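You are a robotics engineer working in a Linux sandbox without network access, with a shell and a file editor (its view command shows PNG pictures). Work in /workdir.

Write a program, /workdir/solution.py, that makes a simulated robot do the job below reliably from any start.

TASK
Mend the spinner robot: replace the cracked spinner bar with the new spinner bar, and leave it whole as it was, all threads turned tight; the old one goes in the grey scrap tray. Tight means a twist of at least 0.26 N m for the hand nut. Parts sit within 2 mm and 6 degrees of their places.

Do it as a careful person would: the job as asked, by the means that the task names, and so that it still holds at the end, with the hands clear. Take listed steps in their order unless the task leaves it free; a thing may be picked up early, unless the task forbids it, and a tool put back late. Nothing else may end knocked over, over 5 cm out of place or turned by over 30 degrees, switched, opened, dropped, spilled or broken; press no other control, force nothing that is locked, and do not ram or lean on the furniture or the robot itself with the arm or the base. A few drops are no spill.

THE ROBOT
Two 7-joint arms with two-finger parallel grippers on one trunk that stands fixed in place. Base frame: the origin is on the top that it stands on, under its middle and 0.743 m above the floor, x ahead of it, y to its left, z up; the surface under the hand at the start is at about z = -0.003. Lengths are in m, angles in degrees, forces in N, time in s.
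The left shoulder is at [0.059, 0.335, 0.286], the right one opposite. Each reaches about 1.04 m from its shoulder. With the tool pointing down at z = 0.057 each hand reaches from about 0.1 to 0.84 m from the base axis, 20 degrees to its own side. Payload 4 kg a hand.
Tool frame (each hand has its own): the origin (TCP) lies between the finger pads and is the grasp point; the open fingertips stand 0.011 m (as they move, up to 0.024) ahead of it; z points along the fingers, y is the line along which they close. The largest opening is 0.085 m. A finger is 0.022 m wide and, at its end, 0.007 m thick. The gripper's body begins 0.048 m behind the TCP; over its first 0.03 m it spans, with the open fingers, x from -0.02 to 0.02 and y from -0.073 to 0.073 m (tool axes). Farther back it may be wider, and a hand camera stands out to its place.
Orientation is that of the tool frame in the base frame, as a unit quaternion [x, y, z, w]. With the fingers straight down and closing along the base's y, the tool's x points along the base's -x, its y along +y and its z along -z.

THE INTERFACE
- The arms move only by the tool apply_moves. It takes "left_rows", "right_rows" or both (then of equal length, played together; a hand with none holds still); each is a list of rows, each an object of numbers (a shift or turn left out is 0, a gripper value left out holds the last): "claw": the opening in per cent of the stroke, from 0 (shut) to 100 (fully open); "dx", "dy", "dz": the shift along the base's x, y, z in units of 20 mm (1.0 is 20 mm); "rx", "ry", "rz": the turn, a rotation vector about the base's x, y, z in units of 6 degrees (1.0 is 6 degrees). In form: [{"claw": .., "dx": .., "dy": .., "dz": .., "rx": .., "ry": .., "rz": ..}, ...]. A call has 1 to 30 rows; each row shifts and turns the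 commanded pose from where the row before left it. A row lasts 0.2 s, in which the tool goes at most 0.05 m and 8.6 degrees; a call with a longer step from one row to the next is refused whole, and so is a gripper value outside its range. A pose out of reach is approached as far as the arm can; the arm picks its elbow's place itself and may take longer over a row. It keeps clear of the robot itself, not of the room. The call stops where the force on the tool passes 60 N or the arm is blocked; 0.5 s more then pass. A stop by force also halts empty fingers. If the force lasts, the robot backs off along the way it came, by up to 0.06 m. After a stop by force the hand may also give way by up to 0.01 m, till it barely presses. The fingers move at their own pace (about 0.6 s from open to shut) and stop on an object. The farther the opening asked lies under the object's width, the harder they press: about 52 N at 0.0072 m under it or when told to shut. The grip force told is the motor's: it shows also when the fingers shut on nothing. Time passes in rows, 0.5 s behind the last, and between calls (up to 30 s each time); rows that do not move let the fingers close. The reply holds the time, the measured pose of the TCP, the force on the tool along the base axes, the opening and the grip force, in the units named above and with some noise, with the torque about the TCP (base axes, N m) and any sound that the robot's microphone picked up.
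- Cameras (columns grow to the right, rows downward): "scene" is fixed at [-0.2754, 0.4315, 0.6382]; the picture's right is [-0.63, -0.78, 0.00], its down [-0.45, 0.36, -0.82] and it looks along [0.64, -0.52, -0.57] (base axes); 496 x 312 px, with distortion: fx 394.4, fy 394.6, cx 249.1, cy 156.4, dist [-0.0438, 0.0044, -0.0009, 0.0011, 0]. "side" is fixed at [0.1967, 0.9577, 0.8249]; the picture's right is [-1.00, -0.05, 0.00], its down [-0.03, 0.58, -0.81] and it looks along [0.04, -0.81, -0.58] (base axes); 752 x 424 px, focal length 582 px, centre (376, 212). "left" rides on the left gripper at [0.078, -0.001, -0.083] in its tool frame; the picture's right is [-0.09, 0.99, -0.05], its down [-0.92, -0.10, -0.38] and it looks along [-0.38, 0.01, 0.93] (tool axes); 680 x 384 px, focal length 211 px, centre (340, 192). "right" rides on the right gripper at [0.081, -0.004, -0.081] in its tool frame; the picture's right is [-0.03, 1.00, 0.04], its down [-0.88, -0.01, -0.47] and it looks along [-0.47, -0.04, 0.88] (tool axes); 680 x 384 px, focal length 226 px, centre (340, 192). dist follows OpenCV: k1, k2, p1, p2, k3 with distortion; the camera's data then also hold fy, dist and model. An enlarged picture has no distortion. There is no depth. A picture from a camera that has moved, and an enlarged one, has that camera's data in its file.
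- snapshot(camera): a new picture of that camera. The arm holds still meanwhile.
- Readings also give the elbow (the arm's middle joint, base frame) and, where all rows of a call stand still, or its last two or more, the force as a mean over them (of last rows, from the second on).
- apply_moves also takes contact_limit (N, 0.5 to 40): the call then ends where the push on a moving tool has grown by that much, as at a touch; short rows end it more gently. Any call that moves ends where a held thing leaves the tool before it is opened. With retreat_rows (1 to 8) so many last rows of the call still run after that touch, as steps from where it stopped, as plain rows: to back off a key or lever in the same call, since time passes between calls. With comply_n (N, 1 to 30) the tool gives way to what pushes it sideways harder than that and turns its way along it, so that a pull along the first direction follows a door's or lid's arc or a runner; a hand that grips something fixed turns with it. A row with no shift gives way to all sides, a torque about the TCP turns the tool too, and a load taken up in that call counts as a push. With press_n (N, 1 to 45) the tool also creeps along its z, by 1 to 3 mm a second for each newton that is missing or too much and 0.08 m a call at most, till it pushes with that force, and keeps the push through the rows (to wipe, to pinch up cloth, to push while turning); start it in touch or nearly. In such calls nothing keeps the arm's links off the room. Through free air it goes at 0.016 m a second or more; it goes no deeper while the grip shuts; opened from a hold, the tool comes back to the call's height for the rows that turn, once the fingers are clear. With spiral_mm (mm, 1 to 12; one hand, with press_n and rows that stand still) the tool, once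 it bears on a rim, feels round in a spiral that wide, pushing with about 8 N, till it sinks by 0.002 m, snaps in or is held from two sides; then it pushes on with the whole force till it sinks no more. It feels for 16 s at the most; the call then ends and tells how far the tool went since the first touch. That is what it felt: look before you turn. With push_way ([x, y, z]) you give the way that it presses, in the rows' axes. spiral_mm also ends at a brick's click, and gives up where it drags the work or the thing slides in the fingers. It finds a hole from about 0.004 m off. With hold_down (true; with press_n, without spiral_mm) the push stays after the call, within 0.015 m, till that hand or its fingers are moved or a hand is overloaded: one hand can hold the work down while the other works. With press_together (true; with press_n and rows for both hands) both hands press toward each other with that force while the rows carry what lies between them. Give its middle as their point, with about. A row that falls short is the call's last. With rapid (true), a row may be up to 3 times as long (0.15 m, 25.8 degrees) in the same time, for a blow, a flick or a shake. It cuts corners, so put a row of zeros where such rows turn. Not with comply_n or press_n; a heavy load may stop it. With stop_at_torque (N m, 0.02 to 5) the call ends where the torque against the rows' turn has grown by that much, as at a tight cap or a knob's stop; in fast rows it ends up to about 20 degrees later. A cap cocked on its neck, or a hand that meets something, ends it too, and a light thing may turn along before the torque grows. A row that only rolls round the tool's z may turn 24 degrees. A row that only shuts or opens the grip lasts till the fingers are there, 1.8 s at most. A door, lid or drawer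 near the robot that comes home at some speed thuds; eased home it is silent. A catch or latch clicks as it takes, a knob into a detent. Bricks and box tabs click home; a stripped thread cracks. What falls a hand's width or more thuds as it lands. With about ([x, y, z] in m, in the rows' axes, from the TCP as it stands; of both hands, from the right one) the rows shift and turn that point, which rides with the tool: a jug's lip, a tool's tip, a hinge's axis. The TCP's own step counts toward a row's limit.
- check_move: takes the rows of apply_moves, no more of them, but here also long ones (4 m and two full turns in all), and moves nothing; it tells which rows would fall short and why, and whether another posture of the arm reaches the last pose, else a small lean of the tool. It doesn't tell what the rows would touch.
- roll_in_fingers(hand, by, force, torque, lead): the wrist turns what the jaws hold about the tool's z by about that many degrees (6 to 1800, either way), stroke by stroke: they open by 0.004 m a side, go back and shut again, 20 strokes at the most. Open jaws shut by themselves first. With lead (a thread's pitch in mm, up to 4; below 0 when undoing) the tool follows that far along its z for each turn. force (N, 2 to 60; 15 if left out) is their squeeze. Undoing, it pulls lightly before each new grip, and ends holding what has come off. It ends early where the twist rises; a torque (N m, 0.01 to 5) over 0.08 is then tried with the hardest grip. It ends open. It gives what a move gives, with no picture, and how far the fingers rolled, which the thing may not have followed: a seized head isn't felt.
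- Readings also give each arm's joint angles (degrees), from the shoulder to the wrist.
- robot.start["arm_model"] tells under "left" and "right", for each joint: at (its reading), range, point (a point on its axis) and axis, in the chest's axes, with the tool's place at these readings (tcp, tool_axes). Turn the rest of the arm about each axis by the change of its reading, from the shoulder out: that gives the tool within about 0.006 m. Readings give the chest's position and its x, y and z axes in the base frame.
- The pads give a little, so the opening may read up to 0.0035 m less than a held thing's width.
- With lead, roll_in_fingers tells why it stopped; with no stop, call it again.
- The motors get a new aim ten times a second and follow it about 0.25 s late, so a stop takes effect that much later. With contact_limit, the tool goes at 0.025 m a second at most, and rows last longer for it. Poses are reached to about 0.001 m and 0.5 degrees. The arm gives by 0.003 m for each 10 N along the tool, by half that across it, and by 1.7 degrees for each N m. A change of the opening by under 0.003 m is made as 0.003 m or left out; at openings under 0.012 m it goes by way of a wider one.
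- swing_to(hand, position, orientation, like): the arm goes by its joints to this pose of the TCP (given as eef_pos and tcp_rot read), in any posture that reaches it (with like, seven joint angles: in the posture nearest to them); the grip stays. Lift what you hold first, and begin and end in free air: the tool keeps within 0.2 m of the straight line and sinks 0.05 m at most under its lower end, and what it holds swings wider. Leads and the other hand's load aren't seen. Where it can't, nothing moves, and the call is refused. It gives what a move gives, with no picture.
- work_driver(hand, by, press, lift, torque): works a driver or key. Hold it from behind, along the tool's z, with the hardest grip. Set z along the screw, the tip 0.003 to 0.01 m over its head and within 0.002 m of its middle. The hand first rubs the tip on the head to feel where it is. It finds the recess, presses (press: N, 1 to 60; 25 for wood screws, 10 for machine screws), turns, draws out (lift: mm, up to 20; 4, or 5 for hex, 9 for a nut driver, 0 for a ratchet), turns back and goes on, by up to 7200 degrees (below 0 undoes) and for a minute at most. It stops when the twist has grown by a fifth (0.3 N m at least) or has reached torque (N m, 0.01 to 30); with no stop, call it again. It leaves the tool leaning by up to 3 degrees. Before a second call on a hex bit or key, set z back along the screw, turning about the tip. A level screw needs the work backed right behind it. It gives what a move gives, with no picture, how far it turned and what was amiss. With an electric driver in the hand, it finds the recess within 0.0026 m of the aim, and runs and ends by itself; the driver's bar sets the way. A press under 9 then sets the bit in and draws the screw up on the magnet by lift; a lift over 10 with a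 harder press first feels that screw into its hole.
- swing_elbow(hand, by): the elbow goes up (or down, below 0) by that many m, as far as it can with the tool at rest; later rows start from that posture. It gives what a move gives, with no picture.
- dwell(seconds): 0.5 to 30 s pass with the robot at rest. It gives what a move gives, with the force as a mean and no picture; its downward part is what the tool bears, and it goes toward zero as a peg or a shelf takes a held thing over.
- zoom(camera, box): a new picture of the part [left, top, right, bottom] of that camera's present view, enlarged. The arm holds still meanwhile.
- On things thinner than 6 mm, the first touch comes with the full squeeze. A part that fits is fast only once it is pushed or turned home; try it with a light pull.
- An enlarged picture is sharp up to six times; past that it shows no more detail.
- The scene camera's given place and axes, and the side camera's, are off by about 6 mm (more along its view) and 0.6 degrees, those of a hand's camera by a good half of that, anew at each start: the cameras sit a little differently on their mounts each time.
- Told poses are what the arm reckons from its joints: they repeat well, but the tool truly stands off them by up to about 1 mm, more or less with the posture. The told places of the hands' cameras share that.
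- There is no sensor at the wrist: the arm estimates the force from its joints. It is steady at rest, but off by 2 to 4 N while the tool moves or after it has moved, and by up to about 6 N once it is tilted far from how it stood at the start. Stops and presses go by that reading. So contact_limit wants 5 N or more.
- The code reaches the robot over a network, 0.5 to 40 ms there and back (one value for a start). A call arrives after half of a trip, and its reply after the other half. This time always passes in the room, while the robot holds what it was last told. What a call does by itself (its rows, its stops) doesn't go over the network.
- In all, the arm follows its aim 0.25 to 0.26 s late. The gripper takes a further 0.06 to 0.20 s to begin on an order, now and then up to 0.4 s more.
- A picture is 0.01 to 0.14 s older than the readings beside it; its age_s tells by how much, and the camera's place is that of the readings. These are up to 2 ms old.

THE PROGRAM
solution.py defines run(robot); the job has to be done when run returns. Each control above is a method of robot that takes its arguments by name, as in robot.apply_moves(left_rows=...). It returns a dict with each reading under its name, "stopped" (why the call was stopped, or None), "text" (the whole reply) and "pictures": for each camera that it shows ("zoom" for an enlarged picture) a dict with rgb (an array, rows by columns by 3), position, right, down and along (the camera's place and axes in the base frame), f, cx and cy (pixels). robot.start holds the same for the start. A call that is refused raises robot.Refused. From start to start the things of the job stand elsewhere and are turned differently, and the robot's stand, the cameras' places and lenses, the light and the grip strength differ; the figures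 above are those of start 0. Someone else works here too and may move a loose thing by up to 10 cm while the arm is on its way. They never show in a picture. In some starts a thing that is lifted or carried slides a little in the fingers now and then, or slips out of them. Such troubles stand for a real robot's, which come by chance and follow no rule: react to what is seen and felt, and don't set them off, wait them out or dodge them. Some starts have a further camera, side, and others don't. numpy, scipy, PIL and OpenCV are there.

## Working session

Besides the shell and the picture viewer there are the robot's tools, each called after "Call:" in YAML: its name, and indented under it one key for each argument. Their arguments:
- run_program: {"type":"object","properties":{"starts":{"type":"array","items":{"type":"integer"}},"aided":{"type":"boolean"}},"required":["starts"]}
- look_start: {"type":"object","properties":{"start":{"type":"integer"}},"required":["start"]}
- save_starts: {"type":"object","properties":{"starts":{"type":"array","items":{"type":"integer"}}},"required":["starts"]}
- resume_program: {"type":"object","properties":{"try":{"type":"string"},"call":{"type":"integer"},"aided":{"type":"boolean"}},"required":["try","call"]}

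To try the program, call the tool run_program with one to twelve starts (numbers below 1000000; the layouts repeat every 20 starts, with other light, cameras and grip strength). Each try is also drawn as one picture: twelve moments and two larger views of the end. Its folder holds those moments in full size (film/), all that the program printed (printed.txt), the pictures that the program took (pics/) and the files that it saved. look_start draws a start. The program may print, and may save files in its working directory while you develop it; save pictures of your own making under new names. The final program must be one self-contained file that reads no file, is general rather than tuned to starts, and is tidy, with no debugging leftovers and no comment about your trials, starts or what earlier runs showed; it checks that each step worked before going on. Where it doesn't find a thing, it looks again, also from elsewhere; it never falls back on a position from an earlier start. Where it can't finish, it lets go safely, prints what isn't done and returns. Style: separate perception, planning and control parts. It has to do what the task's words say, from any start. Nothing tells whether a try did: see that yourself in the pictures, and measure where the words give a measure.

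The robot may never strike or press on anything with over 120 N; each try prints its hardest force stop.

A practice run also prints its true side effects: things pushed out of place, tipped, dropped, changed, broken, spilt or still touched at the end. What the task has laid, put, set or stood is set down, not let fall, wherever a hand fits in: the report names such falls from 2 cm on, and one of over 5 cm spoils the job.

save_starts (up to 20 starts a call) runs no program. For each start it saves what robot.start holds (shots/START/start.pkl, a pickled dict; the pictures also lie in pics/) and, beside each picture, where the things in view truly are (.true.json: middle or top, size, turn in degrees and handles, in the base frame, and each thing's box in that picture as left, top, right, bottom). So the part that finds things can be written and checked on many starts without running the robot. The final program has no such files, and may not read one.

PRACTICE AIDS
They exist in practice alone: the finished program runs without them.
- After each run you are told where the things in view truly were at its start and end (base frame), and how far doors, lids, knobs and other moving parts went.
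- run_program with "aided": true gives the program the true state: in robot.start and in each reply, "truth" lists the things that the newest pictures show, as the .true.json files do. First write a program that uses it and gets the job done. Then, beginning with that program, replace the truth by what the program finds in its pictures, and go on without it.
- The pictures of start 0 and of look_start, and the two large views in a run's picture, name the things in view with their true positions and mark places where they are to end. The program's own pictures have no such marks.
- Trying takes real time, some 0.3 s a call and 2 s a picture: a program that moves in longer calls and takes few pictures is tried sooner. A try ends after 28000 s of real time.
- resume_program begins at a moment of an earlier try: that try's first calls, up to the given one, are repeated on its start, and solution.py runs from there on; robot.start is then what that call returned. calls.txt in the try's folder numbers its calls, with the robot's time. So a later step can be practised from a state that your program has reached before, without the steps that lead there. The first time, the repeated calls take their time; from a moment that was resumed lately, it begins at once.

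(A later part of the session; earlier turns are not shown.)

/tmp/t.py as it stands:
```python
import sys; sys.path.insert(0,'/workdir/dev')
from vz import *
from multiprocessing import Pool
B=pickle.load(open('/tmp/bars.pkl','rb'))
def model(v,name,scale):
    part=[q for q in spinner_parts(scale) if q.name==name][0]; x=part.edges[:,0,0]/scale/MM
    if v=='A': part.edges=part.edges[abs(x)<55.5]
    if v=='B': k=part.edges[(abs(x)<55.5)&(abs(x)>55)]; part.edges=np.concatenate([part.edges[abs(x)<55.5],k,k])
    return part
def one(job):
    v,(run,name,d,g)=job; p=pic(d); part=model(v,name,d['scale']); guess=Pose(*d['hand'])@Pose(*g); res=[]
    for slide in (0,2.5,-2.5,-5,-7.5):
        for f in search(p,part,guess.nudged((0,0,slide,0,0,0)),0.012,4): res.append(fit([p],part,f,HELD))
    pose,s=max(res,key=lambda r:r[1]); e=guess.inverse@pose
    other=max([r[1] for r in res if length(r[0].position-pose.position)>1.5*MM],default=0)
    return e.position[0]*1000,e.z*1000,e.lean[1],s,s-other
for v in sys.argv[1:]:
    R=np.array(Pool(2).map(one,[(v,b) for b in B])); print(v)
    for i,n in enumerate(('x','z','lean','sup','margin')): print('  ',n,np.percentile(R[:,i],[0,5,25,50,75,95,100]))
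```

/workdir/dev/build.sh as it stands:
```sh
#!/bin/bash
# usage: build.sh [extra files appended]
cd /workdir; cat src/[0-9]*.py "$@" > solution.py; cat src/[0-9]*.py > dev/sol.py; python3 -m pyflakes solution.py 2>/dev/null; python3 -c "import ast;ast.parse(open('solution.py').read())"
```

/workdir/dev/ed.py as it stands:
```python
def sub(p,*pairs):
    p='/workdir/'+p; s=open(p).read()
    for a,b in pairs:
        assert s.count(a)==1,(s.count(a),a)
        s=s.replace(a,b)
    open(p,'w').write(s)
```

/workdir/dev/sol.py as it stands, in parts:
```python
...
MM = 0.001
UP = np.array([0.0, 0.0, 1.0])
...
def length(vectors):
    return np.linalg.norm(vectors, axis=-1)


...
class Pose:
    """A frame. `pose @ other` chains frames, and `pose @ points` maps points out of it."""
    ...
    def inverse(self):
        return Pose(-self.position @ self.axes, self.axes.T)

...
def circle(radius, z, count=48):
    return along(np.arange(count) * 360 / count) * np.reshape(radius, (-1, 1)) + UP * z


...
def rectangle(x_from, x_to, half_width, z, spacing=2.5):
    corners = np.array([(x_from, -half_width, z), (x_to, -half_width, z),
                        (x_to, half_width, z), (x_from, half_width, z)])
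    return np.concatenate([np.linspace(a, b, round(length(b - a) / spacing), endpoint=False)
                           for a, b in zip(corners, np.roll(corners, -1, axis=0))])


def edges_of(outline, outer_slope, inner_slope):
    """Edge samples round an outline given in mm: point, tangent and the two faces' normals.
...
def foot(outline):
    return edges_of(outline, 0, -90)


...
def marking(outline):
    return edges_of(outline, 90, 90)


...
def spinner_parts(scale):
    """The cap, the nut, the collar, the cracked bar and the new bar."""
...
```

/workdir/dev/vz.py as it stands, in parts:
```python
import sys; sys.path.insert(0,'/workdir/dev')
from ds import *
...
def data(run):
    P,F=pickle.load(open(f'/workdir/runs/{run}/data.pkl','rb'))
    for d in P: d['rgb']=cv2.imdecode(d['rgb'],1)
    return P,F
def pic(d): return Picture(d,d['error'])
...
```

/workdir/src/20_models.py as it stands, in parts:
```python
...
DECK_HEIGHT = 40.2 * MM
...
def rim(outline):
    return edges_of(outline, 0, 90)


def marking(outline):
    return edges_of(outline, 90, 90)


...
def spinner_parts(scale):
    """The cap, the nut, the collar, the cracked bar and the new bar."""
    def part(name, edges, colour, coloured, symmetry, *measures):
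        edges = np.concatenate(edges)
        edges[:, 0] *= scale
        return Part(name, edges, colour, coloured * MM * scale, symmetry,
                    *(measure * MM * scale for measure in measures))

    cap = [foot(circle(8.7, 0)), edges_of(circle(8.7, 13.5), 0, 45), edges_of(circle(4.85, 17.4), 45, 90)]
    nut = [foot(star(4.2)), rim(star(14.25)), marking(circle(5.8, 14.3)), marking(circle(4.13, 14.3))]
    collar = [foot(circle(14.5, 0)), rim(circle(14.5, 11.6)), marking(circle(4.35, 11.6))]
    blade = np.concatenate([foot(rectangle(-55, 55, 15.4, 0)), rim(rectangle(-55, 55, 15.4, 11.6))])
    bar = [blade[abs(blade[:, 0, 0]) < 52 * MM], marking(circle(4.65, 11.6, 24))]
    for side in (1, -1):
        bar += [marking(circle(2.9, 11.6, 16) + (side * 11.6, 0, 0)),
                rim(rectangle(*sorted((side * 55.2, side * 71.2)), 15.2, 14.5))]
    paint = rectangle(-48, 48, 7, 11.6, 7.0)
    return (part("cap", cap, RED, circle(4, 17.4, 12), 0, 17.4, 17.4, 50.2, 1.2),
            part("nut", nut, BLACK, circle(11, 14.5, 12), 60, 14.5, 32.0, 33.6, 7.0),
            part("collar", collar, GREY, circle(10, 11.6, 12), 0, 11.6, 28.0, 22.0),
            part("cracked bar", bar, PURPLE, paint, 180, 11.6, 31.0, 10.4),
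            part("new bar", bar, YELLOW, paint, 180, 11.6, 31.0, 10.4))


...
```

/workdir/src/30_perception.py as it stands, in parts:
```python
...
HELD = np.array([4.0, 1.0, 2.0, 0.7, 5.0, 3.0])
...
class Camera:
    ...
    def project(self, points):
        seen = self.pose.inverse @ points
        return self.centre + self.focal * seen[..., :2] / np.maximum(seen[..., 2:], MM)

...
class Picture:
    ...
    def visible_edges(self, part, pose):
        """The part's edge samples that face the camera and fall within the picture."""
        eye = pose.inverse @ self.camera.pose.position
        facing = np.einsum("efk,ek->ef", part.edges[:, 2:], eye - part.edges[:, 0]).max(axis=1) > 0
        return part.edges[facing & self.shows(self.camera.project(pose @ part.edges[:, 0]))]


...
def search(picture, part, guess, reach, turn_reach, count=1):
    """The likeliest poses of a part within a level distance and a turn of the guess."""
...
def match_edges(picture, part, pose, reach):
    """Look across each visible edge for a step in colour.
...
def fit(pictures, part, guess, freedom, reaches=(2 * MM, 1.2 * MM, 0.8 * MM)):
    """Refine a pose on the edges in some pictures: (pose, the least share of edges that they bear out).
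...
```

View /tmp/a.png

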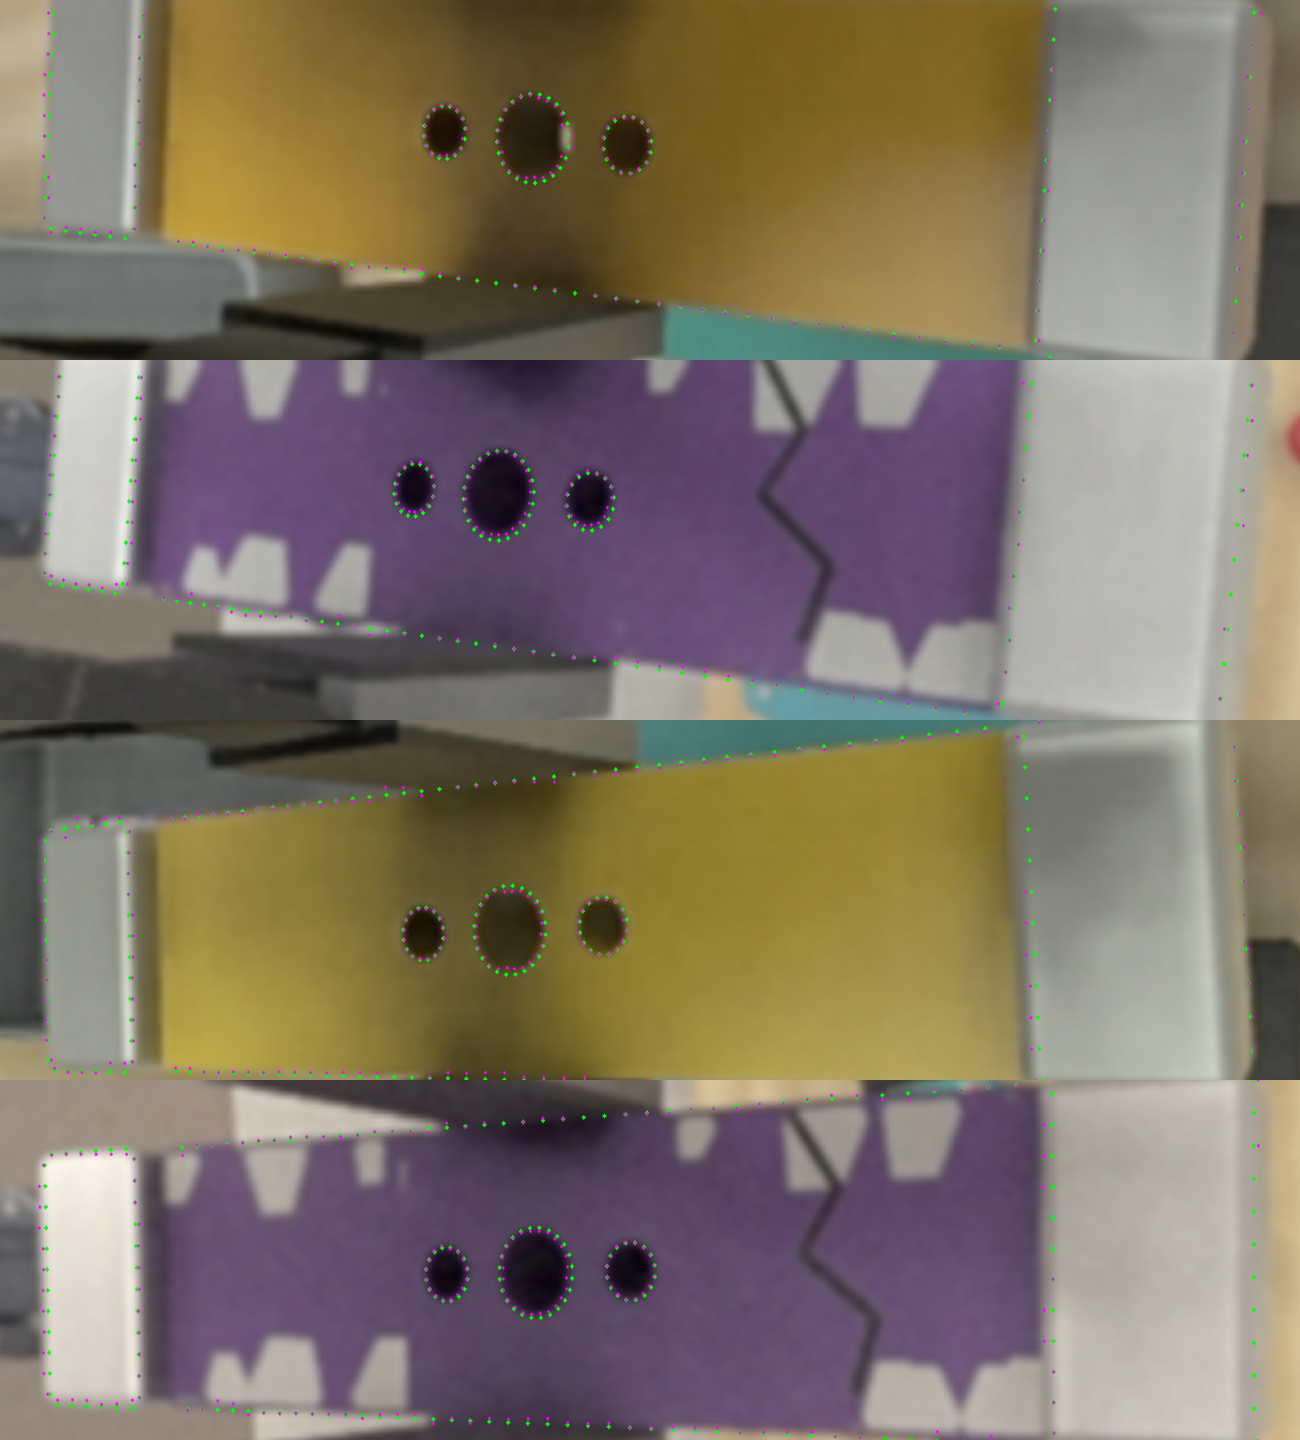

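```bash
cd /workdir && cat > /tmp/t3.py <<'E'
import sys; args=sys.argv[1:]; sys.argv=['x']; exec(open('/tmp/t.py').read())
def groups(a=55.0,b=71.4,w=15.3,zt=14.2,bw=15.4,pb=54.8,fb=71.7):
    blade=np.concatenate([foot(rectangle(-55,55,bw,0)),edges_of(rectangle(-55,55,bw,11.6),180,180)]); x=abs(blade[:,0,0])/MM
    G={'bladefoot':blade[(x<52)&(blade[:,0,2]<MM)],'bladebrow':blade[(x<52)&(blade[:,0,2]>MM)],'hole':marking(circle(4.65,11.6,24))}
    G['pins']=np.concatenate([marking(circle(2.9,11.6,16)+(s*11.6,0,0)) for s in (1,-1)])
    def both(f): return np.concatenate([f(s) for s in (1,-1)])
    t=both(lambda s:edges_of(rectangle(*sorted((s*a,s*b)),w,zt),180,180)); x=abs(t[:,0,0])/MM
    G['browin'],G['browout'],G['browside']=t[x<a+.1],t[x>b-.1],t[(x>a+.1)&(x<b-.1)]
    t=both(lambda s:foot(rectangle(*sorted((s*pb,s*fb)),w,0))); x=abs(t[:,0,0])/MM; t[x<pb+.1,0,2]=11.6*MM
    G['footin'],G['footout'],G['footside']=t[x<pb+.1],t[x>fb-.1],t[(x>pb+.1)&(x<fb-.1)]
    return G
def model(v,name,scale,only=None):
    part=[q for q in spinner_parts(scale) if q.name==name][0]
    if v=='O': return part
    G=groups(**eval(f'dict({v})')); e=np.concatenate([G[k] for k in G if only in (None,k)]); e[:,0]*=scale; part.edges=e; return part
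import collections
for v in args:
    S=collections.defaultdict(list)
    for run,name,d,g in B:
        p=pic(d); part=model(v,name,d['scale']); guess=Pose(*d['hand'])@Pose(*g); pose,sup=fit([p],part,guess,HELD*[.1,1,.2,1,1,1],reaches=(1.2*MM,.8*MM))
        if sup<0.65: continue
        for k in groups():
            q=model(v,name,d['scale'],k)
            if len(p.visible_edges(q,pose))<3: continue
            pts,px,nm,cl=match_edges(p,q,pose,1.2*MM)
            if cl.sum()>2: S[k].append(np.median(((px-p.camera.project(pose@pts))*nm).sum(1)[cl])*1000)
    print({k:(len(s),np.percentile(s,[10,50,90])) for k,s in S.items()})
    R=np.array(Pool(2).map(one,[(v,b) for b in B])); print(v)
    for i,n in enumerate(('x','z','lean','sup','margin')): print('  ',n,np.percentile(R[:,i],[0,5,25,50,75,95,100]))
E
OMP_NUM_THREADS=1 python3 /tmp/t3.py a=55.0 | sed 's/array//g'
```

```text
{'bladebrow': (45, ([0.  , 0.  , 0.13])), 'hole': (45, ([0.25, 0.26, 0.39])), 'pins': (45, ([0.  , 0.13, 0.13])), 'browin': (45, ([-0.28,  0.12,  0.47])), 'browout': (42, ([-0.91, -0.16, -0.06])), 'browside': (45, ([-0.13,  0.  ,  0.13])), 'footin': (45, ([-0.91, -0.76, -0.06])), 'footout': (42, ([0.13, 0.49, 0.78]))}
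a=55.0
   x [-2.   -1.77 -0.71 -0.45 -0.2   0.18  0.47]
   z [-6.76 -4.77 -1.18 -0.45 -0.16  0.23  0.34]
   lean [-0.85 -0.8  -0.47  0.29  0.54  0.75  0.92]
   sup [0.62 0.73 0.77 0.81 0.83 0.85 0.87]
   margin [0.01 0.04 0.13 0.19 0.28 0.39 0.53]
```

```bash
cd /workdir && sed -i 's/circle(4.65,11.6,24)/circle(4.4,11.6,24)/; s/circle(2.9,/circle(2.8,/' /tmp/t3.py; OMP_NUM_THREADS=1 python3 /tmp/t3.py pb=53.3,fb=71.0,b=71.8,a=54.8 pb=52.8,fb=70.7,b=71.8,a=54.5,bw=15.25,w=15.2 | sed 's/array//g'
```

```text
{'bladebrow': (46, ([0.  , 0.  , 0.13])), 'hole': (46, ([0.  , 0.03, 0.13])), 'pins': (46, ([-0.09,  0.  ,  0.13])), 'browin': (46, ([-0.26,  0.13,  0.31])), 'browout': (46, ([0.  , 0.  , 0.13])), 'browside': (46, ([-0.13,  0.  ,  0.13])), 'footin': (46, ([0.  , 0.13, 0.25])), 'footout': (43, ([-0.31, -0.13,  0.11]))}
pb=53.3,fb=71.0,b=71.8,a=54.8
   x [-1.37 -0.96 -0.15  0.2   0.4   0.66  0.79]
   z [-5.75 -4.05 -0.43  0.23  0.39  0.81  1.1 ]
   lean [-0.12 -0.03  0.1   0.22  0.4   1.16  1.26]
   sup [0.74 0.79 0.85 0.87 0.91 0.93 0.95]
   margin [0.01 0.03 0.1  0.15 0.28 0.43 0.58]
{'bladebrow': (47, ([-0.13,  0.  ,  0.  ])), 'hole': (47, ([0.  , 0.12, 0.13])), 'pins': (47, ([-0.06,  0.  ,  0.13])), 'browin': (47, ([-0.34,  0.18,  0.52])), 'browout': (46, ([0.  , 0.12, 0.26])), 'browside': (47, ([-0.13,  0.  ,  0.13])), 'footin': (47, ([0.17, 0.38, 0.54])), 'footout': (43, ([-0.65, -0.26,  0.  ]))}
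pb=52.8,fb=70.7,b=71.8,a=54.5,bw=15.25,w=15.2
   x [-0.78 -0.51  0.3   0.64  0.86  1.11  1.2 ]
   z [-5.23 -3.44  0.07  0.74  0.99  1.49  1.89]
   lean [-0.4  -0.16 -0.03  0.11  0.26  1.08  1.16]
   sup [0.74 0.78 0.82 0.85 0.88 0.91 0.94]
   margin [0.02 0.05 0.12 0.19 0.26 0.41 0.6 ]
```

```bash
cd /workdir && cat > /tmp/e.py <<'E'
import sys; sys.path.insert(0,'/workdir/dev')
from ed import sub
sub('src/20_models.py',
('''def marking(outline):''','''def brow(outline):
    """A rounded rim, which is sharp only where it is seen from across the top."""
    return edges_of(outline, 180, 180)


def marking(outline):'''),
('circle(4.65, 11.6, 24)','circle(4.4, 11.6, 24)'),
('''        bar += [marking(circle(2.9, 11.6, 16) + (side * 11.6, 0, 0)),
                rim(rectangle(*sorted((side * 55.2, side * 71.2)), 15.2, 14.5))]
''','''        tooth = foot(rectangle(*sorted((side * 53.5, side * 71.2)), 15.3, 0))
        tooth[abs(tooth[:, 0, 0]) < 54 * MM, 0, 2] = 11.6 * MM      # its inner side stands on the blade
        bar += [tooth, brow(rectangle(*sorted((side * 54.9, side * 71.8)), 15.3, 14.2)),
                marking(circle(2.8, 11.6, 16) + (side * 11.6, 0, 0))]
'''))
E
python3 /tmp/e.py; dev/build.sh dev/hook.py; cat > /tmp/t.py <<'E'
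import sys,glob,collections; sys.path.insert(0,'/workdir/dev')
from vz import *
from multiprocessing import Pool
def one(r):
    run=r.split('/')[-1]; P,F=data(run); out=[]; first=None
    for f in F:
        if f['part']=='new bar' and f['who'].startswith('measure<') and f['support']>0.55:
            ps_=[pic(P[k]) for k in f['pics']]; part=spinner_parts(P[f['pics'][0]]['scale'])[4]
            pose,s=fit(ps_,part,Pose(*f['guess']),f['freedom']); e=Pose(*f['pose']).inverse@pose
            out.append(((f['who'][:16],len(ps_)),length(e.position[:2])*1000,e.z*1000,s,s-f['support']))
    g=[f for f in F if f['part']=='new bar'][0]
    d=[d for d in P if 'locate_tray<survey' in d['who']][-1]; part=spinner_parts(d['scale'])[4]; b=Pose(*d['chassis'])@(-UP*DECK_HEIGHT*d['scale'])
    s=search(pic(d),part,Pose(b),0.4,90)
    out.append((('survey',0),length((s[0].position-g['guess'][0])[:2])*1000 if s else 999,0,0,0))
    return out
R=sum(Pool(2).map(one,[r for pre in ('022','023') for r in sorted(glob.glob(f'/workdir/runs/{pre}*'))]),[])
G=collections.defaultdict(list)
for r in R: G[r[0]].append(r[1:])
for k in sorted(G):
    a=np.array(G[k]); print(k,len(a),'min',a.min(0),'med',np.median(a,0),'max',a.max(0))
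print(np.sort(np.array(G[('survey',0)])[:,0]))
E
OMP_NUM_THREADS=1 python3 /tmp/t.py
```

```text
('measure<check_se', 1) 8 min [ 0.01 -0.2   0.79 -0.06] med [ 0.12  0.27  0.84 -0.03] max [0.23 0.99 0.89 0.03]
('measure<check_se', 2) 8 min [ 0.02 -0.19  0.73 -0.07] med [ 0.09  0.01  0.79 -0.04] max [0.17 0.18 0.86 0.  ]
('measure<locate<f', 1) 22 min [ 0.03 -0.91  0.74 -0.08] med [ 0.21  0.11  0.84 -0.03] max [0.81 2.53 0.93 0.1 ]
('measure<locate<f', 2) 22 min [ 0.03 -0.48  0.68 -0.08] med [0.19 0.01 0.81 0.01] max [0.39 0.42 0.87 0.12]
('measure<measure_', 1) 10 min [ 0.01 -0.12  0.8  -0.09] med [ 0.05  0.19  0.84 -0.05] max [ 0.15  0.82  0.86 -0.01]
('measure<measure_', 2) 10 min [ 0.01 -0.18  0.63 -0.06] med [ 0.07 -0.01  0.81 -0.03] max [ 0.14  0.26  0.83 -0.01]
('survey', 0) 18 min [0. 0. 0. 0.] med [1.57 0.   0.   0.  ] max [3.72 0.   0.   0.  ]
[0.   0.   0.81 0.83 0.84 1.12 1.17 1.18 1.54 1.61 1.62 1.64 1.84 1.85 2.48 2.55 2.89 3.72]
```

Call:
run_program:
  starts: [120,141,162,183,204,225,246,267,288,309,330,351]

```text
start 120: the program ran to its end; ended at 767 s after 507 calls; force stops 0; side effects: none; picture: runs/024_start120/film.png
truly, at the start (base frame, m): spinner robot middle [0.357, 0.003, 0.055], turned -48.0 degrees; new spinner bar middle [0.223, 0.175, 0.011], turned -124.0 degrees; clamp collar middle [0.361, 0.006, 0.073], turned -48.0 degrees; hand nut middle [0.361, 0.006, 0.086], turned -48.0 degrees; shaft cap middle [0.361, 0.006, 0.104], turned -48.0 degrees; cracked spinner bar middle [0.361, 0.006, 0.063], turned -48.0 degrees; grey scrap tray top [0.362, -0.211, 0.009], turned 73.0 degrees; scrap tray middle [0.362, -0.211, 0.018], turned 73.0 degrees; spinner robot leaflet middle [0.614, -0.001, 0.129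], turned -88.0 degrees; spinner work board middle [0.345, -0.017, 0.001], turned -95.0 degrees; insulating tape roll middle [0.637, 0.462, 0.006], turned -97.0 degrees
truly, at the end (base frame, m): spinner robot middle [0.357, 0.004, 0.055], turned -49.0 degrees; new spinner bar middle [0.361, 0.007, 0.063], turned -49.0 degrees; clamp collar middle [0.361, 0.007, 0.073], turned -88.0 degrees; hand nut middle [0.361, 0.007, 0.086], turned -86.0 degrees; shaft cap middle [0.361, 0.007, 0.104], turned 37.0 degrees; cracked spinner bar middle [0.367, -0.211, 0.017], turned -107.0 degrees; grey scrap tray top [0.363, -0.212, 0.009], turned 73.0 degrees; spinner work board middle [0.346, -0.017, 0.001], turned -95.0 degrees; spinner robot leaflet middle [0.614, -0.001, 0.129], turned -88.0 degrees; scrap tray middle [0.363, -0.212, 0.018], turned 73.0 degrees; grease tin middle [0.637, -0.481, 0.014], turned -69.0 degrees
The spinner robot is mended.

start 141: the program ran to its end; ended at 702 s after 490 calls; force stops 0; side effects: none; picture: runs/024_start141/film.png
truly, at the start (base frame, m): spinner robot middle [0.344, 0.025, 0.052], turned -84.0 degrees; new spinner bar middle [0.256, -0.096, 0.01], turned -78.0 degrees; clamp collar middle [0.349, 0.026, 0.071], turned -84.0 degrees; hand nut middle [0.349, 0.026, 0.085], turned -84.0 degrees; shaft cap middle [0.349, 0.026, 0.103], turned -84.0 degrees; cracked spinner bar middle [0.349, 0.026, 0.061], turned -84.0 degrees; grey scrap tray top [0.385, -0.177, 0.005], turned 79.0 degrees; spinner robot leaflet middle [0.592, 0.096, 0.126], turned -87.0 degrees; scrap tray middle [0.385, -0.177, 0.014], turned 79.0 degrees; insulating tape roll middle [0.627, 0.477, 0.023], turned -41.0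 degrees; spinner work board middle [0.331, 0.001, -0.003], turned -89.0 degrees
truly, at the end (base frame, m): 
Trying to put the collar back: the fingers did not close on the collar.
The spinner robot is mended.

start 162: the program ran to its end; ended at 815 s after 535 calls; force stops 0; side effects: none; picture: runs/024_start162/film.png
truly, at the start (base frame, m): spinner robot middle [0.35, 0.022, 0.052], turned -94.0 degrees; new spinner bar middle [0.248, 0.187, 0.011], turned -89.0 degrees; clamp collar middle [0.355, 0.021, 0.07], turned -94.0 degrees; hand nut middle [0.355, 0.021, 0.082], turned -94.0 degrees; shaft cap middle [0.355, 0.021, 0.1], turned -94.0 degrees; cracked spinner bar middle [0.355, 0.021, 0.06], turned -94.0 degrees; grey scrap tray top [0.323, -0.166, 0.008], turned 84.0 degrees; spinner robot leaflet middle [0.572, -0.026, 0.127], turned -91.0 degrees; scrap tray middle [0.323, -0.166, 0.017], turned 84.0 degrees; insulating tape roll middle [0.631, 0.477, 0.004], turned -102.0 degrees; spinner work board middle [0.3, 0.028, -0.001], turned -98.0 degrees; grease tin middle [0.606, -0.45, 0.011], turned -50.0 degrees
truly, at the end (base frame, m): spinner robot middle [0.353, 0.018, 0.052], turned -95.0 degrees; new spinner bar middle [0.357, 0.018, 0.06], turned -95.0 degrees; clamp collar middle [0.358, 0.018, 0.07], turned -99.0 degrees; hand nut middle [0.358, 0.018, 0.082], turned 6.0 degrees; shaft cap middle [0.358, 0.018, 0.1], turned -1.0 degrees; cracked spinner bar middle [0.324, -0.165, 0.015], turned -97.0 degrees; grey scrap tray top [0.324, -0.167, 0.008], turned 84.0 degrees; spinner work board middle [0.301, 0.027, -0.001], turned -98.0 degrees; spinner robot leaflet middle [0.572, -0.026,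 0.127], turned -91.0 degrees; scrap tray middle [0.324, -0.167, 0.017], turned 84.0 degrees; grease tin middle [0.606, -0.45, 0.011], turned -50.0 degrees; battery charger middle [0.54, -0.63, 0.013], turned -112.0 degrees
The spinner robot is mended.

start 183: the program ran to its end; ended at 742 s after 507 calls; force stops 0; side effects: none; picture: runs/024_start183/film.png
truly, at the start (base frame, m): spinner robot middle [0.308, -0.055, 0.058], turned -69.0 degrees; new spinner bar middle [0.291, 0.209, 0.016], turned -3.0 degrees; clamp collar middle [0.313, -0.053, 0.077], turned -69.0 degrees; hand nut middle [0.313, -0.053, 0.09], turned -69.0 degrees; shaft cap middle [0.313, -0.053, 0.109], turned -69.0 degrees; cracked spinner bar middle [0.313, -0.053, 0.067], turned -69.0 degrees; grey scrap tray top [0.368, -0.281, 0.012], turned -96.0 degrees; spinner robot leaflet middle [0.585, -0.099, 0.132], turned -93.0 degrees; scrap tray middle [0.368, -0.281, 0.022], turned -96.0 degrees; spinner work board middle [0.311, -0.062, 0.004], turned -92.0 degrees; insulating tape roll middle [0.645, 0.372, 0.009], turned -52.0 degrees; grease tin middle [0.57, -0.551, 0.018], turned -131.0 degrees
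truly, at the end (base frame, m): spinner robot middle [0.308, -0.056, 0.058], turned -72.0 degrees; new spinner bar middle [0.314, -0.055, 0.067], turned -72.0 degrees; clamp collar middle [0.313, -0.055, 0.077], turned -71.0 degrees; hand nut middle [0.313, -0.054, 0.09], turned 53.0 degrees; shaft cap middle [0.313, -0.054, 0.109], turned 18.0 degrees; cracked spinner bar middle [0.37, -0.278, 0.02], turned -97.0 degrees; grey scrap tray top [0.368, -0.282, 0.012], turned -96.0 degrees; spinner work board middle [0.311, -0.063, 0.004], turned -92.0 degrees; spinner robot leaflet middle [0.585, -0.099, 0.132], turned -93.0 degrees; scrap tray middle [0.368, -0.282, 0.022], turned -96.0 degrees; battery charger middle [0.496, -0.735, 0.017], turned -96.0 degrees; grease tin middle [0.57, -0.551, 0.018], turned -131.0 degrees
The spinner robot is mended.

start 204: the program ran to its end; ended at 690 s after 474 calls; force stops 0; side effects: none; picture: runs/024_start204/film.png
truly, at the start (base frame, m): spinner robot middle [0.348, -0.047, 0.051], turned -117.0 degrees; new spinner bar middle [0.337, 0.209, 0.008], turned 145.0 degrees; clamp collar middle [0.353, -0.049, 0.07], turned -117.0 degrees; hand nut middle [0.353, -0.049, 0.083], turned -117.0 degrees; shaft cap middle [0.353, -0.049, 0.102], turned -117.0 degrees; cracked spinner bar middle [0.353, -0.049, 0.06], turned -117.0 degrees; grey scrap tray top [0.387, -0.245, 0.004], turned 97.0 degrees; spinner robot leaflet middle [0.627, -0.116, 0.124], turned -89.0 degrees; scrap tray middle [0.387, -0.245, 0.013], turned 97.0 degrees; spinner work board middle [0.337, -0.043, -0.005], turned -94.0 degrees; insulating tape roll middle [0.65, 0.369, 0.001], turned -100.0 degrees
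truly, at the end (base frame, m): spinner robot middle [0.352, -0.049, 0.051], turned -126.0 degrees; new spinner bar middle [0.356, -0.053, 0.06], turned 54.0 degrees; clamp collar middle [0.356, -0.053, 0.069], turned -154.0 degrees; hand nut middle [0.356, -0.052, 0.083], turned 83.0 degrees; shaft cap middle [0.356, -0.052, 0.102], turned -35.0 degrees; cracked spinner bar middle [0.389, -0.244, 0.012], turned -83.0 degrees; grey scrap tray top [0.388, -0.247, 0.004], turned 97.0 degrees; spinner work board middle [0.338, -0.044, -0.005], turned -94.0 degrees; scrap tray middle [0.388, -0.247, 0.013], turned 97.0 degrees; spinner robot leaflet middle [0.627, -0.116, 0.124], turned -89.0 degrees; battery charger middle [0.631, -0.733, 0.027], turned -53.0 degrees; grease tin middle [0.684, -0.557, 0.009], turned -122.0 degrees
The spinner robot is mended.

start 225: the program ran to its end; ended at 712 s after 484 calls; force stops 0; side effects: none; picture: runs/024_start225/film.png
truly, at the start (base frame, m): spinner robot middle [0.264, 0.0, 0.054], turned -78.0 degrees; new spinner bar middle [0.183, 0.199, 0.012], turned 58.0 degrees; clamp collar middle [0.269, 0.001, 0.072], turned -78.0 degrees; hand nut middle [0.269, 0.001, 0.085], turned -78.0 degrees; shaft cap middle [0.269, 0.001, 0.103], turned -78.0 degrees; cracked spinner bar middle [0.269, 0.001, 0.062], turned -78.0 degrees; grey scrap tray top [0.353, -0.214, 0.008], turned 101.0 degrees; scrap tray middle [0.353, -0.214, 0.017], turned 101.0 degrees; spinner robot leaflet middle [0.578, 0.006, 0.128], turned -91.0 degrees; grease tin middle [0.648, -0.453, 0.014], turned -30.0 degrees; spinner work board middle [0.303, -0.009, 0.0], turned -88.0 degrees
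truly, at the end (base frame, m): spinner robot middle [0.267, -0.001, 0.054], turned -78.0 degrees; new spinner bar middle [0.272, 0.0, 0.062], turned 102.0 degrees; clamp collar middle [0.272, 0.0, 0.072], turned -85.0 degrees; hand nut middle [0.271, 0.0, 0.085], turned -67.0 degrees; shaft cap middle [0.271, 0.0, 0.103], turned 15.0 degrees; cracked spinner bar middle [0.357, -0.212, 0.016], turned -79.0 degrees; grey scrap tray top [0.354, -0.215, 0.008], turned 101.0 degrees; spinner work board middle [0.304, -0.01, 0.0], turned -88.0 degrees; scrap tray middle [0.354, -0.215, 0.017], turned 101.0 degrees; spinner robot leaflet middle [0.578, 0.006, 0.128], turned -91.0 degrees; grease tin middle [0.648, -0.453, 0.014], turned -30.0 degrees
The spinner robot is mended.

start 246: the program ran to its end; ended at 791 s after 533 calls; force stops 0; side effects: none; picture: runs/024_start246/film.png
truly, at the start (base frame, m): spinner robot middle [0.29, -0.096, 0.057], turned -78.0 degrees; new spinner bar middle [0.21, 0.114, 0.015], turned -163.0 degrees; clamp collar middle [0.295, -0.095, 0.076], turned -78.0 degrees; hand nut middle [0.295, -0.095, 0.089], turned -78.0 degrees; shaft cap middle [0.295, -0.095, 0.108], turned -78.0 degrees; cracked spinner bar middle [0.295, -0.095, 0.066], turned -78.0 degrees; grey scrap tray top [0.382, -0.279, 0.011], turned -83.0 degrees; scrap tray middle [0.382, -0.279, 0.02], turned -83.0 degrees; spinner robot leaflet middle [0.598, -0.149, 0.131], turned -86.0 degrees; spinner work board middle [0.305, -0.08, 0.002], turned -88.0 degrees
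truly, at the end (base frame, m): spinner robot middle [0.29, -0.1, 0.057], turned -82.0 degrees; new spinner bar middle [0.295, -0.1, 0.066], turned 98.0 degrees; clamp collar middle [0.295, -0.1, 0.076], turned -82.0 degrees; hand nut middle [0.295, -0.1, 0.089], turned 53.0 degrees; shaft cap middle [0.295, -0.1, 0.108], turned -30.0 degrees; cracked spinner bar middle [0.386, -0.275, 0.019], turned -83.0 degrees; grey scrap tray top [0.382, -0.281, 0.011], turned -83.0 degrees; spinner work board middle [0.306, -0.082, 0.002], turned -88.0 degrees; scrap tray middle [0.382, -0.281, 0.02], turned -83.0 degrees; spinner robot leaflet middle [0.598, -0.149, 0.131], turned -86.0 degrees; battery charger middle [0.621, -0.675, 0.016], turned -46.0 degrees
The spinner robot is mended.

start 267: the program ran to its end; ended at 720 s after 501 calls; force stops 0; side effects: none; picture: runs/024_start267/film.png
truly, at the start (base frame, m): spinner robot middle [0.355, 0.142, 0.057], turned -92.0 degrees; new spinner bar middle [0.364, 0.377, 0.015], turned 178.0 degrees; clamp collar middle [0.36, 0.141, 0.075], turned -92.0 degrees; hand nut middle [0.36, 0.141, 0.088], turned -92.0 degrees; shaft cap middle [0.36, 0.141, 0.106], turned -92.0 degrees; cracked spinner bar middle [0.36, 0.141, 0.065], turned -92.0 degrees; grey scrap tray top [0.352, -0.11, 0.012], turned 83.0 degrees; scrap tray middle [0.352, -0.11, 0.021], turned 83.0 degrees; spinner robot leaflet middle [0.6, 0.025, 0.131], turned -89.0 degrees; spinner work board middle [0.32, 0.114, 0.003], turned -97.0 degrees; insulating tape roll middle [0.673, 0.486, 0.008], turned -43.0 degrees
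truly, at the end (base frame, m): spinner robot middle [0.349, 0.144, 0.057], turned -91.0 degrees; new spinner bar middle [0.354, 0.144, 0.065], turned 89.0 degrees; clamp collar middle [0.353, 0.144, 0.075], turned -71.0 degrees; hand nut middle [0.354, 0.144, 0.088], turned -150.0 degrees; shaft cap middle [0.354, 0.144, 0.106], turned -152.0 degrees; cracked spinner bar middle [0.355, -0.106, 0.019], turned -97.0 degrees; grey scrap tray top [0.353, -0.11, 0.012], turned 83.0 degrees; spinner work board middle [0.321, 0.113, 0.003], turned -97.0 degrees; spinner robot leaflet middle [0.6, 0.025, 0.131], turned -89.0 degrees; scrap tray middle [0.353, -0.11, 0.021], turned 83.0 degrees; battery charger middle [0.549, -0.561, 0.017], turned -105.0 degrees; grease tin middle [0.619, -0.442, 0.016], turned -77.0 degrees
Trying to fit the new bar: the left arm was stopped: stopped in row 4 (left hand): the held thing left the tool; the commanded pose is now the measured one.
The spinner robot is mended.

start 288: the program ran to its end; ended at 745 s after 503 calls; force stops 0; side effects: none; picture: runs/024_start288/film.png
truly, at the start (base frame, m): spinner robot middle [0.368, 0.029, 0.055], turned -89.0 degrees; new spinner bar middle [0.355, 0.206, 0.013], turned -126.0 degrees; clamp collar middle [0.373, 0.029, 0.073], turned -89.0 degrees; hand nut middle [0.373, 0.029, 0.086], turned -89.0 degrees; shaft cap middle [0.373, 0.029, 0.105], turned -89.0 degrees; cracked spinner bar middle [0.373, 0.029, 0.064], turned -89.0 degrees; grey scrap tray top [0.383, -0.176, 0.009], turned 79.0 degrees; spinner robot leaflet middle [0.61, -0.086, 0.129], turned -92.0 degrees; scrap tray middle [0.383, -0.176, 0.018], turned 79.0 degrees; spinner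 work board middle [0.346, 0.015, 0.001], turned -88.0 degrees; insulating tape roll middle [0.651, 0.43, 0.028], turned -118.0 degrees
truly, at the end (base frame, m): spinner robot middle [0.373, 0.029, 0.055], turned -97.0 degrees; new spinner bar middle [0.378, 0.029, 0.064], turned -97.0 degrees; clamp collar middle [0.378, 0.029, 0.073], turned -99.0 degrees; hand nut middle [0.378, 0.029, 0.086], turned -18.0 degrees; shaft cap middle [0.378, 0.029, 0.105], turned -7.0 degrees; cracked spinner bar middle [0.387, -0.173, 0.017], turned -101.0 degrees; grey scrap tray top [0.385, -0.178, 0.009], turned 79.0 degrees; spinner work board middle [0.348, 0.014, 0.001], turned -88.0 degrees; spinner robot leaflet middle [0.61, -0.086, 0.129], turned -92.0 degrees; scrap tray middle [0.385, -0.178, 0.018], turned 79.0 degrees; grease tin middle [0.653, -0.485, 0.014], turned -92.0 degrees
The spinner robot is mended.

start 309: the program ran to its end; ended at 769 s after 529 calls; force stops 0; side effects: none; picture: runs/024_start309/film.png
truly, at the start (base frame, m): spinner robot middle [0.373, -0.004, 0.051], turned -86.0 degrees; new spinner bar middle [0.233, 0.202, 0.008], turned 13.0 degrees; clamp collar middle [0.378, -0.004, 0.07], turned -86.0 degrees; hand nut middle [0.378, -0.004, 0.083], turned -86.0 degrees; shaft cap middle [0.378, -0.004, 0.102], turned -86.0 degrees; cracked spinner bar middle [0.378, -0.004, 0.06], turned -86.0 degrees; grey scrap tray top [0.396, -0.237, 0.004], turned -98.0 degrees; scrap tray middle [0.396, -0.237, 0.014], turned -98.0 degrees; spinner robot leaflet middle [0.622, 0.014, 0.124], turned -89.0 degrees; spinner work board middle [0.352, -0.03, -0.004], turned -92.0 degrees; grease tin middle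 [0.629, -0.523, 0.01], turned -62.0 degrees
truly, at the end (base frame, m): spinner robot middle [0.37, -0.006, 0.051], turned -90.0 degrees; new spinner bar middle [0.375, -0.006, 0.06], turned -90.0 degrees; clamp collar middle [0.375, -0.005, 0.07], turned -90.0 degrees; hand nut middle [0.375, -0.006, 0.083], turned -165.0 degrees; shaft cap middle [0.375, -0.006, 0.102], turned 0.0 degrees; cracked spinner bar middle [0.399, -0.237, 0.012], turned -98.0 degrees; grey scrap tray top [0.397, -0.238, 0.004], turned -98.0 degrees; spinner work board middle [0.353, -0.031, -0.004], turned -92.0 degrees; spinner robot leaflet middle [0.622, 0.014, 0.124], turned -89.0 degrees; scrap tray middle [0.397, -0.238, 0.014], turned -98.0 degrees
The spinner robot is mended.

start 330: the program ran to its end; ended at 745 s after 529 calls; force stops 0; side effects: none; picture: runs/024_start330/film.png
truly, at the start (base frame, m): spinner robot middle [0.383, 0.224, 0.049], turned -107.0 degrees; new spinner bar middle [0.265, 0.25, 0.009], turned -91.0 degrees; clamp collar middle [0.387, 0.223, 0.066], turned -107.0 degrees; hand nut middle [0.387, 0.223, 0.079], turned -107.0 degrees; shaft cap middle [0.387, 0.223, 0.096], turned -107.0 degrees; cracked spinner bar middle [0.387, 0.223, 0.057], turned -107.0 degrees; grey scrap tray top [0.396, -0.042, 0.006], turned 78.0 degrees; masking tape roll middle [0.589, 0.701, 0.005], turned -142.0 degrees; scrap tray middle [0.396, -0.042, 0.015], turned 78.0 degrees; spinner robot leaflet middle [0.592, 0.14, 0.126], turned -91.0 degrees; insulating tape roll middle [0.673, 0.636, 0.003], turned -82.0 degrees; spinner work board middle [0.348, 0.144, -0.002], turned -90.0 degrees
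truly, at the end (base frame, m): spinner robot middle [0.387, 0.225, 0.049], turned -107.0 degrees; new spinner bar middle [0.392, 0.224, 0.057], turned -107.0 degrees; clamp collar middle [0.391, 0.224, 0.066], turned -101.0 degrees; hand nut middle [0.391, 0.224, 0.079], turned 154.0 degrees; shaft cap middle [0.391, 0.224, 0.096], turned 161.0 degrees; cracked spinner bar middle [0.398, -0.04, 0.013], turned -103.0 degrees; grey scrap tray top [0.398, -0.042, 0.006], turned 78.0 degrees; spinner work board middle [0.351, 0.145, -0.002], turned -90.0 degrees; spinner robot leaflet middle [0.592, 0.14, 0.126], turned -91.0 degrees; scrap tray middle [0.398, -0.042, 0.015], turned 78.0 degrees
The spinner robot is mended.

start 351: the program ran to its end; ended at 718 s after 505 calls; force stops 0; side effects: none; picture: runs/024_start351/film.png
truly, at the start (base frame, m): spinner robot middle [0.369, 0.106, 0.053], turned -78.0 degrees; new spinner bar middle [0.307, 0.32, 0.012], turned 47.0 degrees; clamp collar middle [0.373, 0.107, 0.072], turned -78.0 degrees; hand nut middle [0.373, 0.107, 0.084], turned -78.0 degrees; shaft cap middle [0.373, 0.107, 0.102], turned -78.0 degrees; cracked spinner bar middle [0.373, 0.107, 0.062], turned -78.0 degrees; grey scrap tray top [0.399, -0.102, 0.009], turned 79.0 degrees; scrap tray middle [0.399, -0.102, 0.018], turned 79.0 degrees; spinner work board middle [0.358, 0.094, 0.0], turned -94.0 degrees; spinner robot leaflet middle [0.612, 0.073, 0.129], turned -99.0 degrees; insulating tape roll middle [0.702, 0.619, 0.006], turned -64.0 degrees; masking tape roll middle [0.636, 0.702, 0.008], turned -101.0 degrees
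truly, at the end (base frame, m): spinner robot middle [0.371, 0.106, 0.053], turned -80.0 degrees; new spinner bar middle [0.376, 0.106, 0.062], turned 100.0 degrees; clamp collar middle [0.376, 0.106, 0.072], turned -80.0 degrees; hand nut middle [0.376, 0.107, 0.084], turned -30.0 degrees; shaft cap middle [0.376, 0.107, 0.102], turned -169.0 degrees; cracked spinner bar middle [0.401, -0.1, 0.016], turned -101.0 degrees; grey scrap tray top [0.4, -0.103, 0.009], turned 79.0 degrees; spinner work board middle [0.359, 0.093, 0.0], turned -94.0 degrees; spinner robot leaflet middle [0.612, 0.073, 0.129], turned -99.0 degrees; scrap tray middle [0.4, -0.103, 0.018], turned 79.0 degrees; grease tin middle [0.587, -0.425, 0.015], turned -113.0 degrees
The spinner robot is mended.
```

```bash
cd /workdir; cat > dev/tight.py <<'E'
import re,sys,glob,numpy as np
np.set_printoptions(precision=2,suppress=True,linewidth=200)
for pre in sys.argv[1:]:
  for f in sorted(glob.glob(f'/workdir/runs/{pre}*/log.txt')):
    T=[];yaw=None;y0=y1=None;F=None;pull=0;push=0
    for l in open(f):
        m=re.search(r'\] chassis True .* y(\S+) l',l)
        if m:
            yaw=float(m[1])
            if T and y1 is None: y1=yaw
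        if re.search(r' (play<)?play_through<tighten_nut',l):
            T.append(float(re.search(r'Tz (\S+)',l)[1])); y0=yaw; y1=None; F=re.search(r' F \[([^\]]*)\]',l)[1].split(', ')[2]
        if 'press<push_cap' in l: push=max(push,float(re.search(r' F \[([^\]]*)\]',l)[1].split(', ')[2]))
    if len(T)>5 and y1 is not None: print(f.split('/')[-2],len(T),np.array(T[-5:])-np.median(T[:-4]),'turn %.1f'%(y1-y0),'F',F,'cap',push)
E
python3 dev/tight.py 023 024; python3 dev/stats.py 024 | grep -E "^(seated z|sup)" | cut -c1-75
```

```text
023_start17 28 [-0.05 -0.02  0.28  0.37  0.52] turn -3.8 F 30.0 cap 12.3
023_start18 35 [0.03 0.19 0.19 0.27 0.64] turn -1.5 F 33.2 cap 12.4
023_start19 28 [0.03 0.17 0.14 0.28 0.42] turn -0.8 F 39.5 cap 21.4
023_start22 26 [-0.02  0.14  0.19  0.44  0.54] turn 0.1 F 36.8 cap 54.6
023_start23 41 [-0.06  0.01  0.19  0.29  0.52] turn 0.0 F 33.5 cap 13.9
023_start25 43 [-0.01 -0.15 -0.07  0.96  0.87] turn -5.5 F 40.7 cap 53.8
023_start29 44 [ 0.04 -0.01  0.35  0.48  0.71] turn -1.4 F 31.8 cap 12.0
023_start4 32 [0.09 0.12 0.06 0.49 0.66] turn -0.5 F 31.3 cap 17.0
023_start6 29 [ 0.05 -0.02  0.15  0.58  0.76] turn -1.9 F 35.8 cap 22.2
023_start8 29 [ 0.04  0.27 -0.11  0.64  0.55] turn -2.7 F 38.3 cap 24.7
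024_start141 32 [-0.22 -0.01  0.24  0.24  0.54] turn -0.7 F 35.6 cap 24.9
024_start162 26 [0.08 0.2  0.11 0.39 0.56] turn -0.3 F 35.8 cap 19.7
024_start183 42 [0.21 0.16 0.27 0.18 0.38] turn -2.7 F 25.4 cap 17.7
024_start204 34 [0.16 0.12 0.2  0.45 0.92] turn -8.1 F 34.6 cap 23.8
024_start225 23 [0.03 0.05 0.06 0.39 0.64] turn -0.7 F 35.3 cap 12.1
024_start246 29 [-0.03  0.08 -0.03  0.56  0.66] turn -4.0 F 35.3 cap 8.7
024_start267 42 [ 0.26 -0.01  0.12  0.49  0.58] turn -0.8 F 39.5 cap 15.3
024_start288 29 [0.14 0.17 0.05 0.59 0.67] turn -8.4 F 33.2 cap 25.8
024_start309 44 [0.05 0.19 0.36 0.12 0.54] turn -4.6 F 28.3 cap 18.3
024_start330 52 [ 0.01 -0.09  0.18  0.23  0.56] turn -0.7 F 43.6 cap 16.0
024_start351 31 [0.03 0.12 0.22 0.46 0.59] turn -0.9 F 36.1 cap 27.6
seated z cap 12 [-1.1  -0.96  0.35  0.89  1.6 ]
seated z collar 12 [-0.6  -0.59 -0.15  0.89  1.8 ]
seated z new bar 12 [-0.5  -0.38  0.2   0.87  1.1 ]
seated z nut 12 [-1.   -0.7   0.25  0.99  1.  ]
sup fit_in_fingers cap 24 [0.83 0.85 0.89 0.94 0.96]
sup fit_in_fingers collar 25 [0.8  0.84 0.91 0.96 0.97]
sup fit_in_fingers cracked bar 24 [0.77 0.8  0.82 0.89 0.92]
sup fit_in_fingers new bar 12 [0.82 0.83 0.91 0.93 0.95]
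sup fit_in_fingers nut 24 [0.78 0.81 0.84 0.87 0.88]
sup measure/locate cap 24 [0.66 0.88 0.97 1.   1.  ]
sup measure/locate collar 29 [0.4  0.92 1.   1.   1.  ]
sup measure/locate new bar 26 [0.67 0.75 0.82 0.9  0.92]
sup measure/locate nut 24 [0.94 0.96 0.99 1.   1.  ]
sup measure/measure_on_shaft cap 24 [0.8  0.83 0.96 1.   1.  ]
sup measure/measure_on_shaft collar 24 [0.79 0.83 0.86 0.9  0.91]
sup measure/measure_on_shaft new bar 24 [0.67 0.72 0.83 0.87 0.88]
sup measure/measure_on_shaft nut 24 [0.82 0.86 0.93 0.98 0.99]
sup sight_nut nut 135 [0.77 0.83 0.87 0.94 0.99]
```

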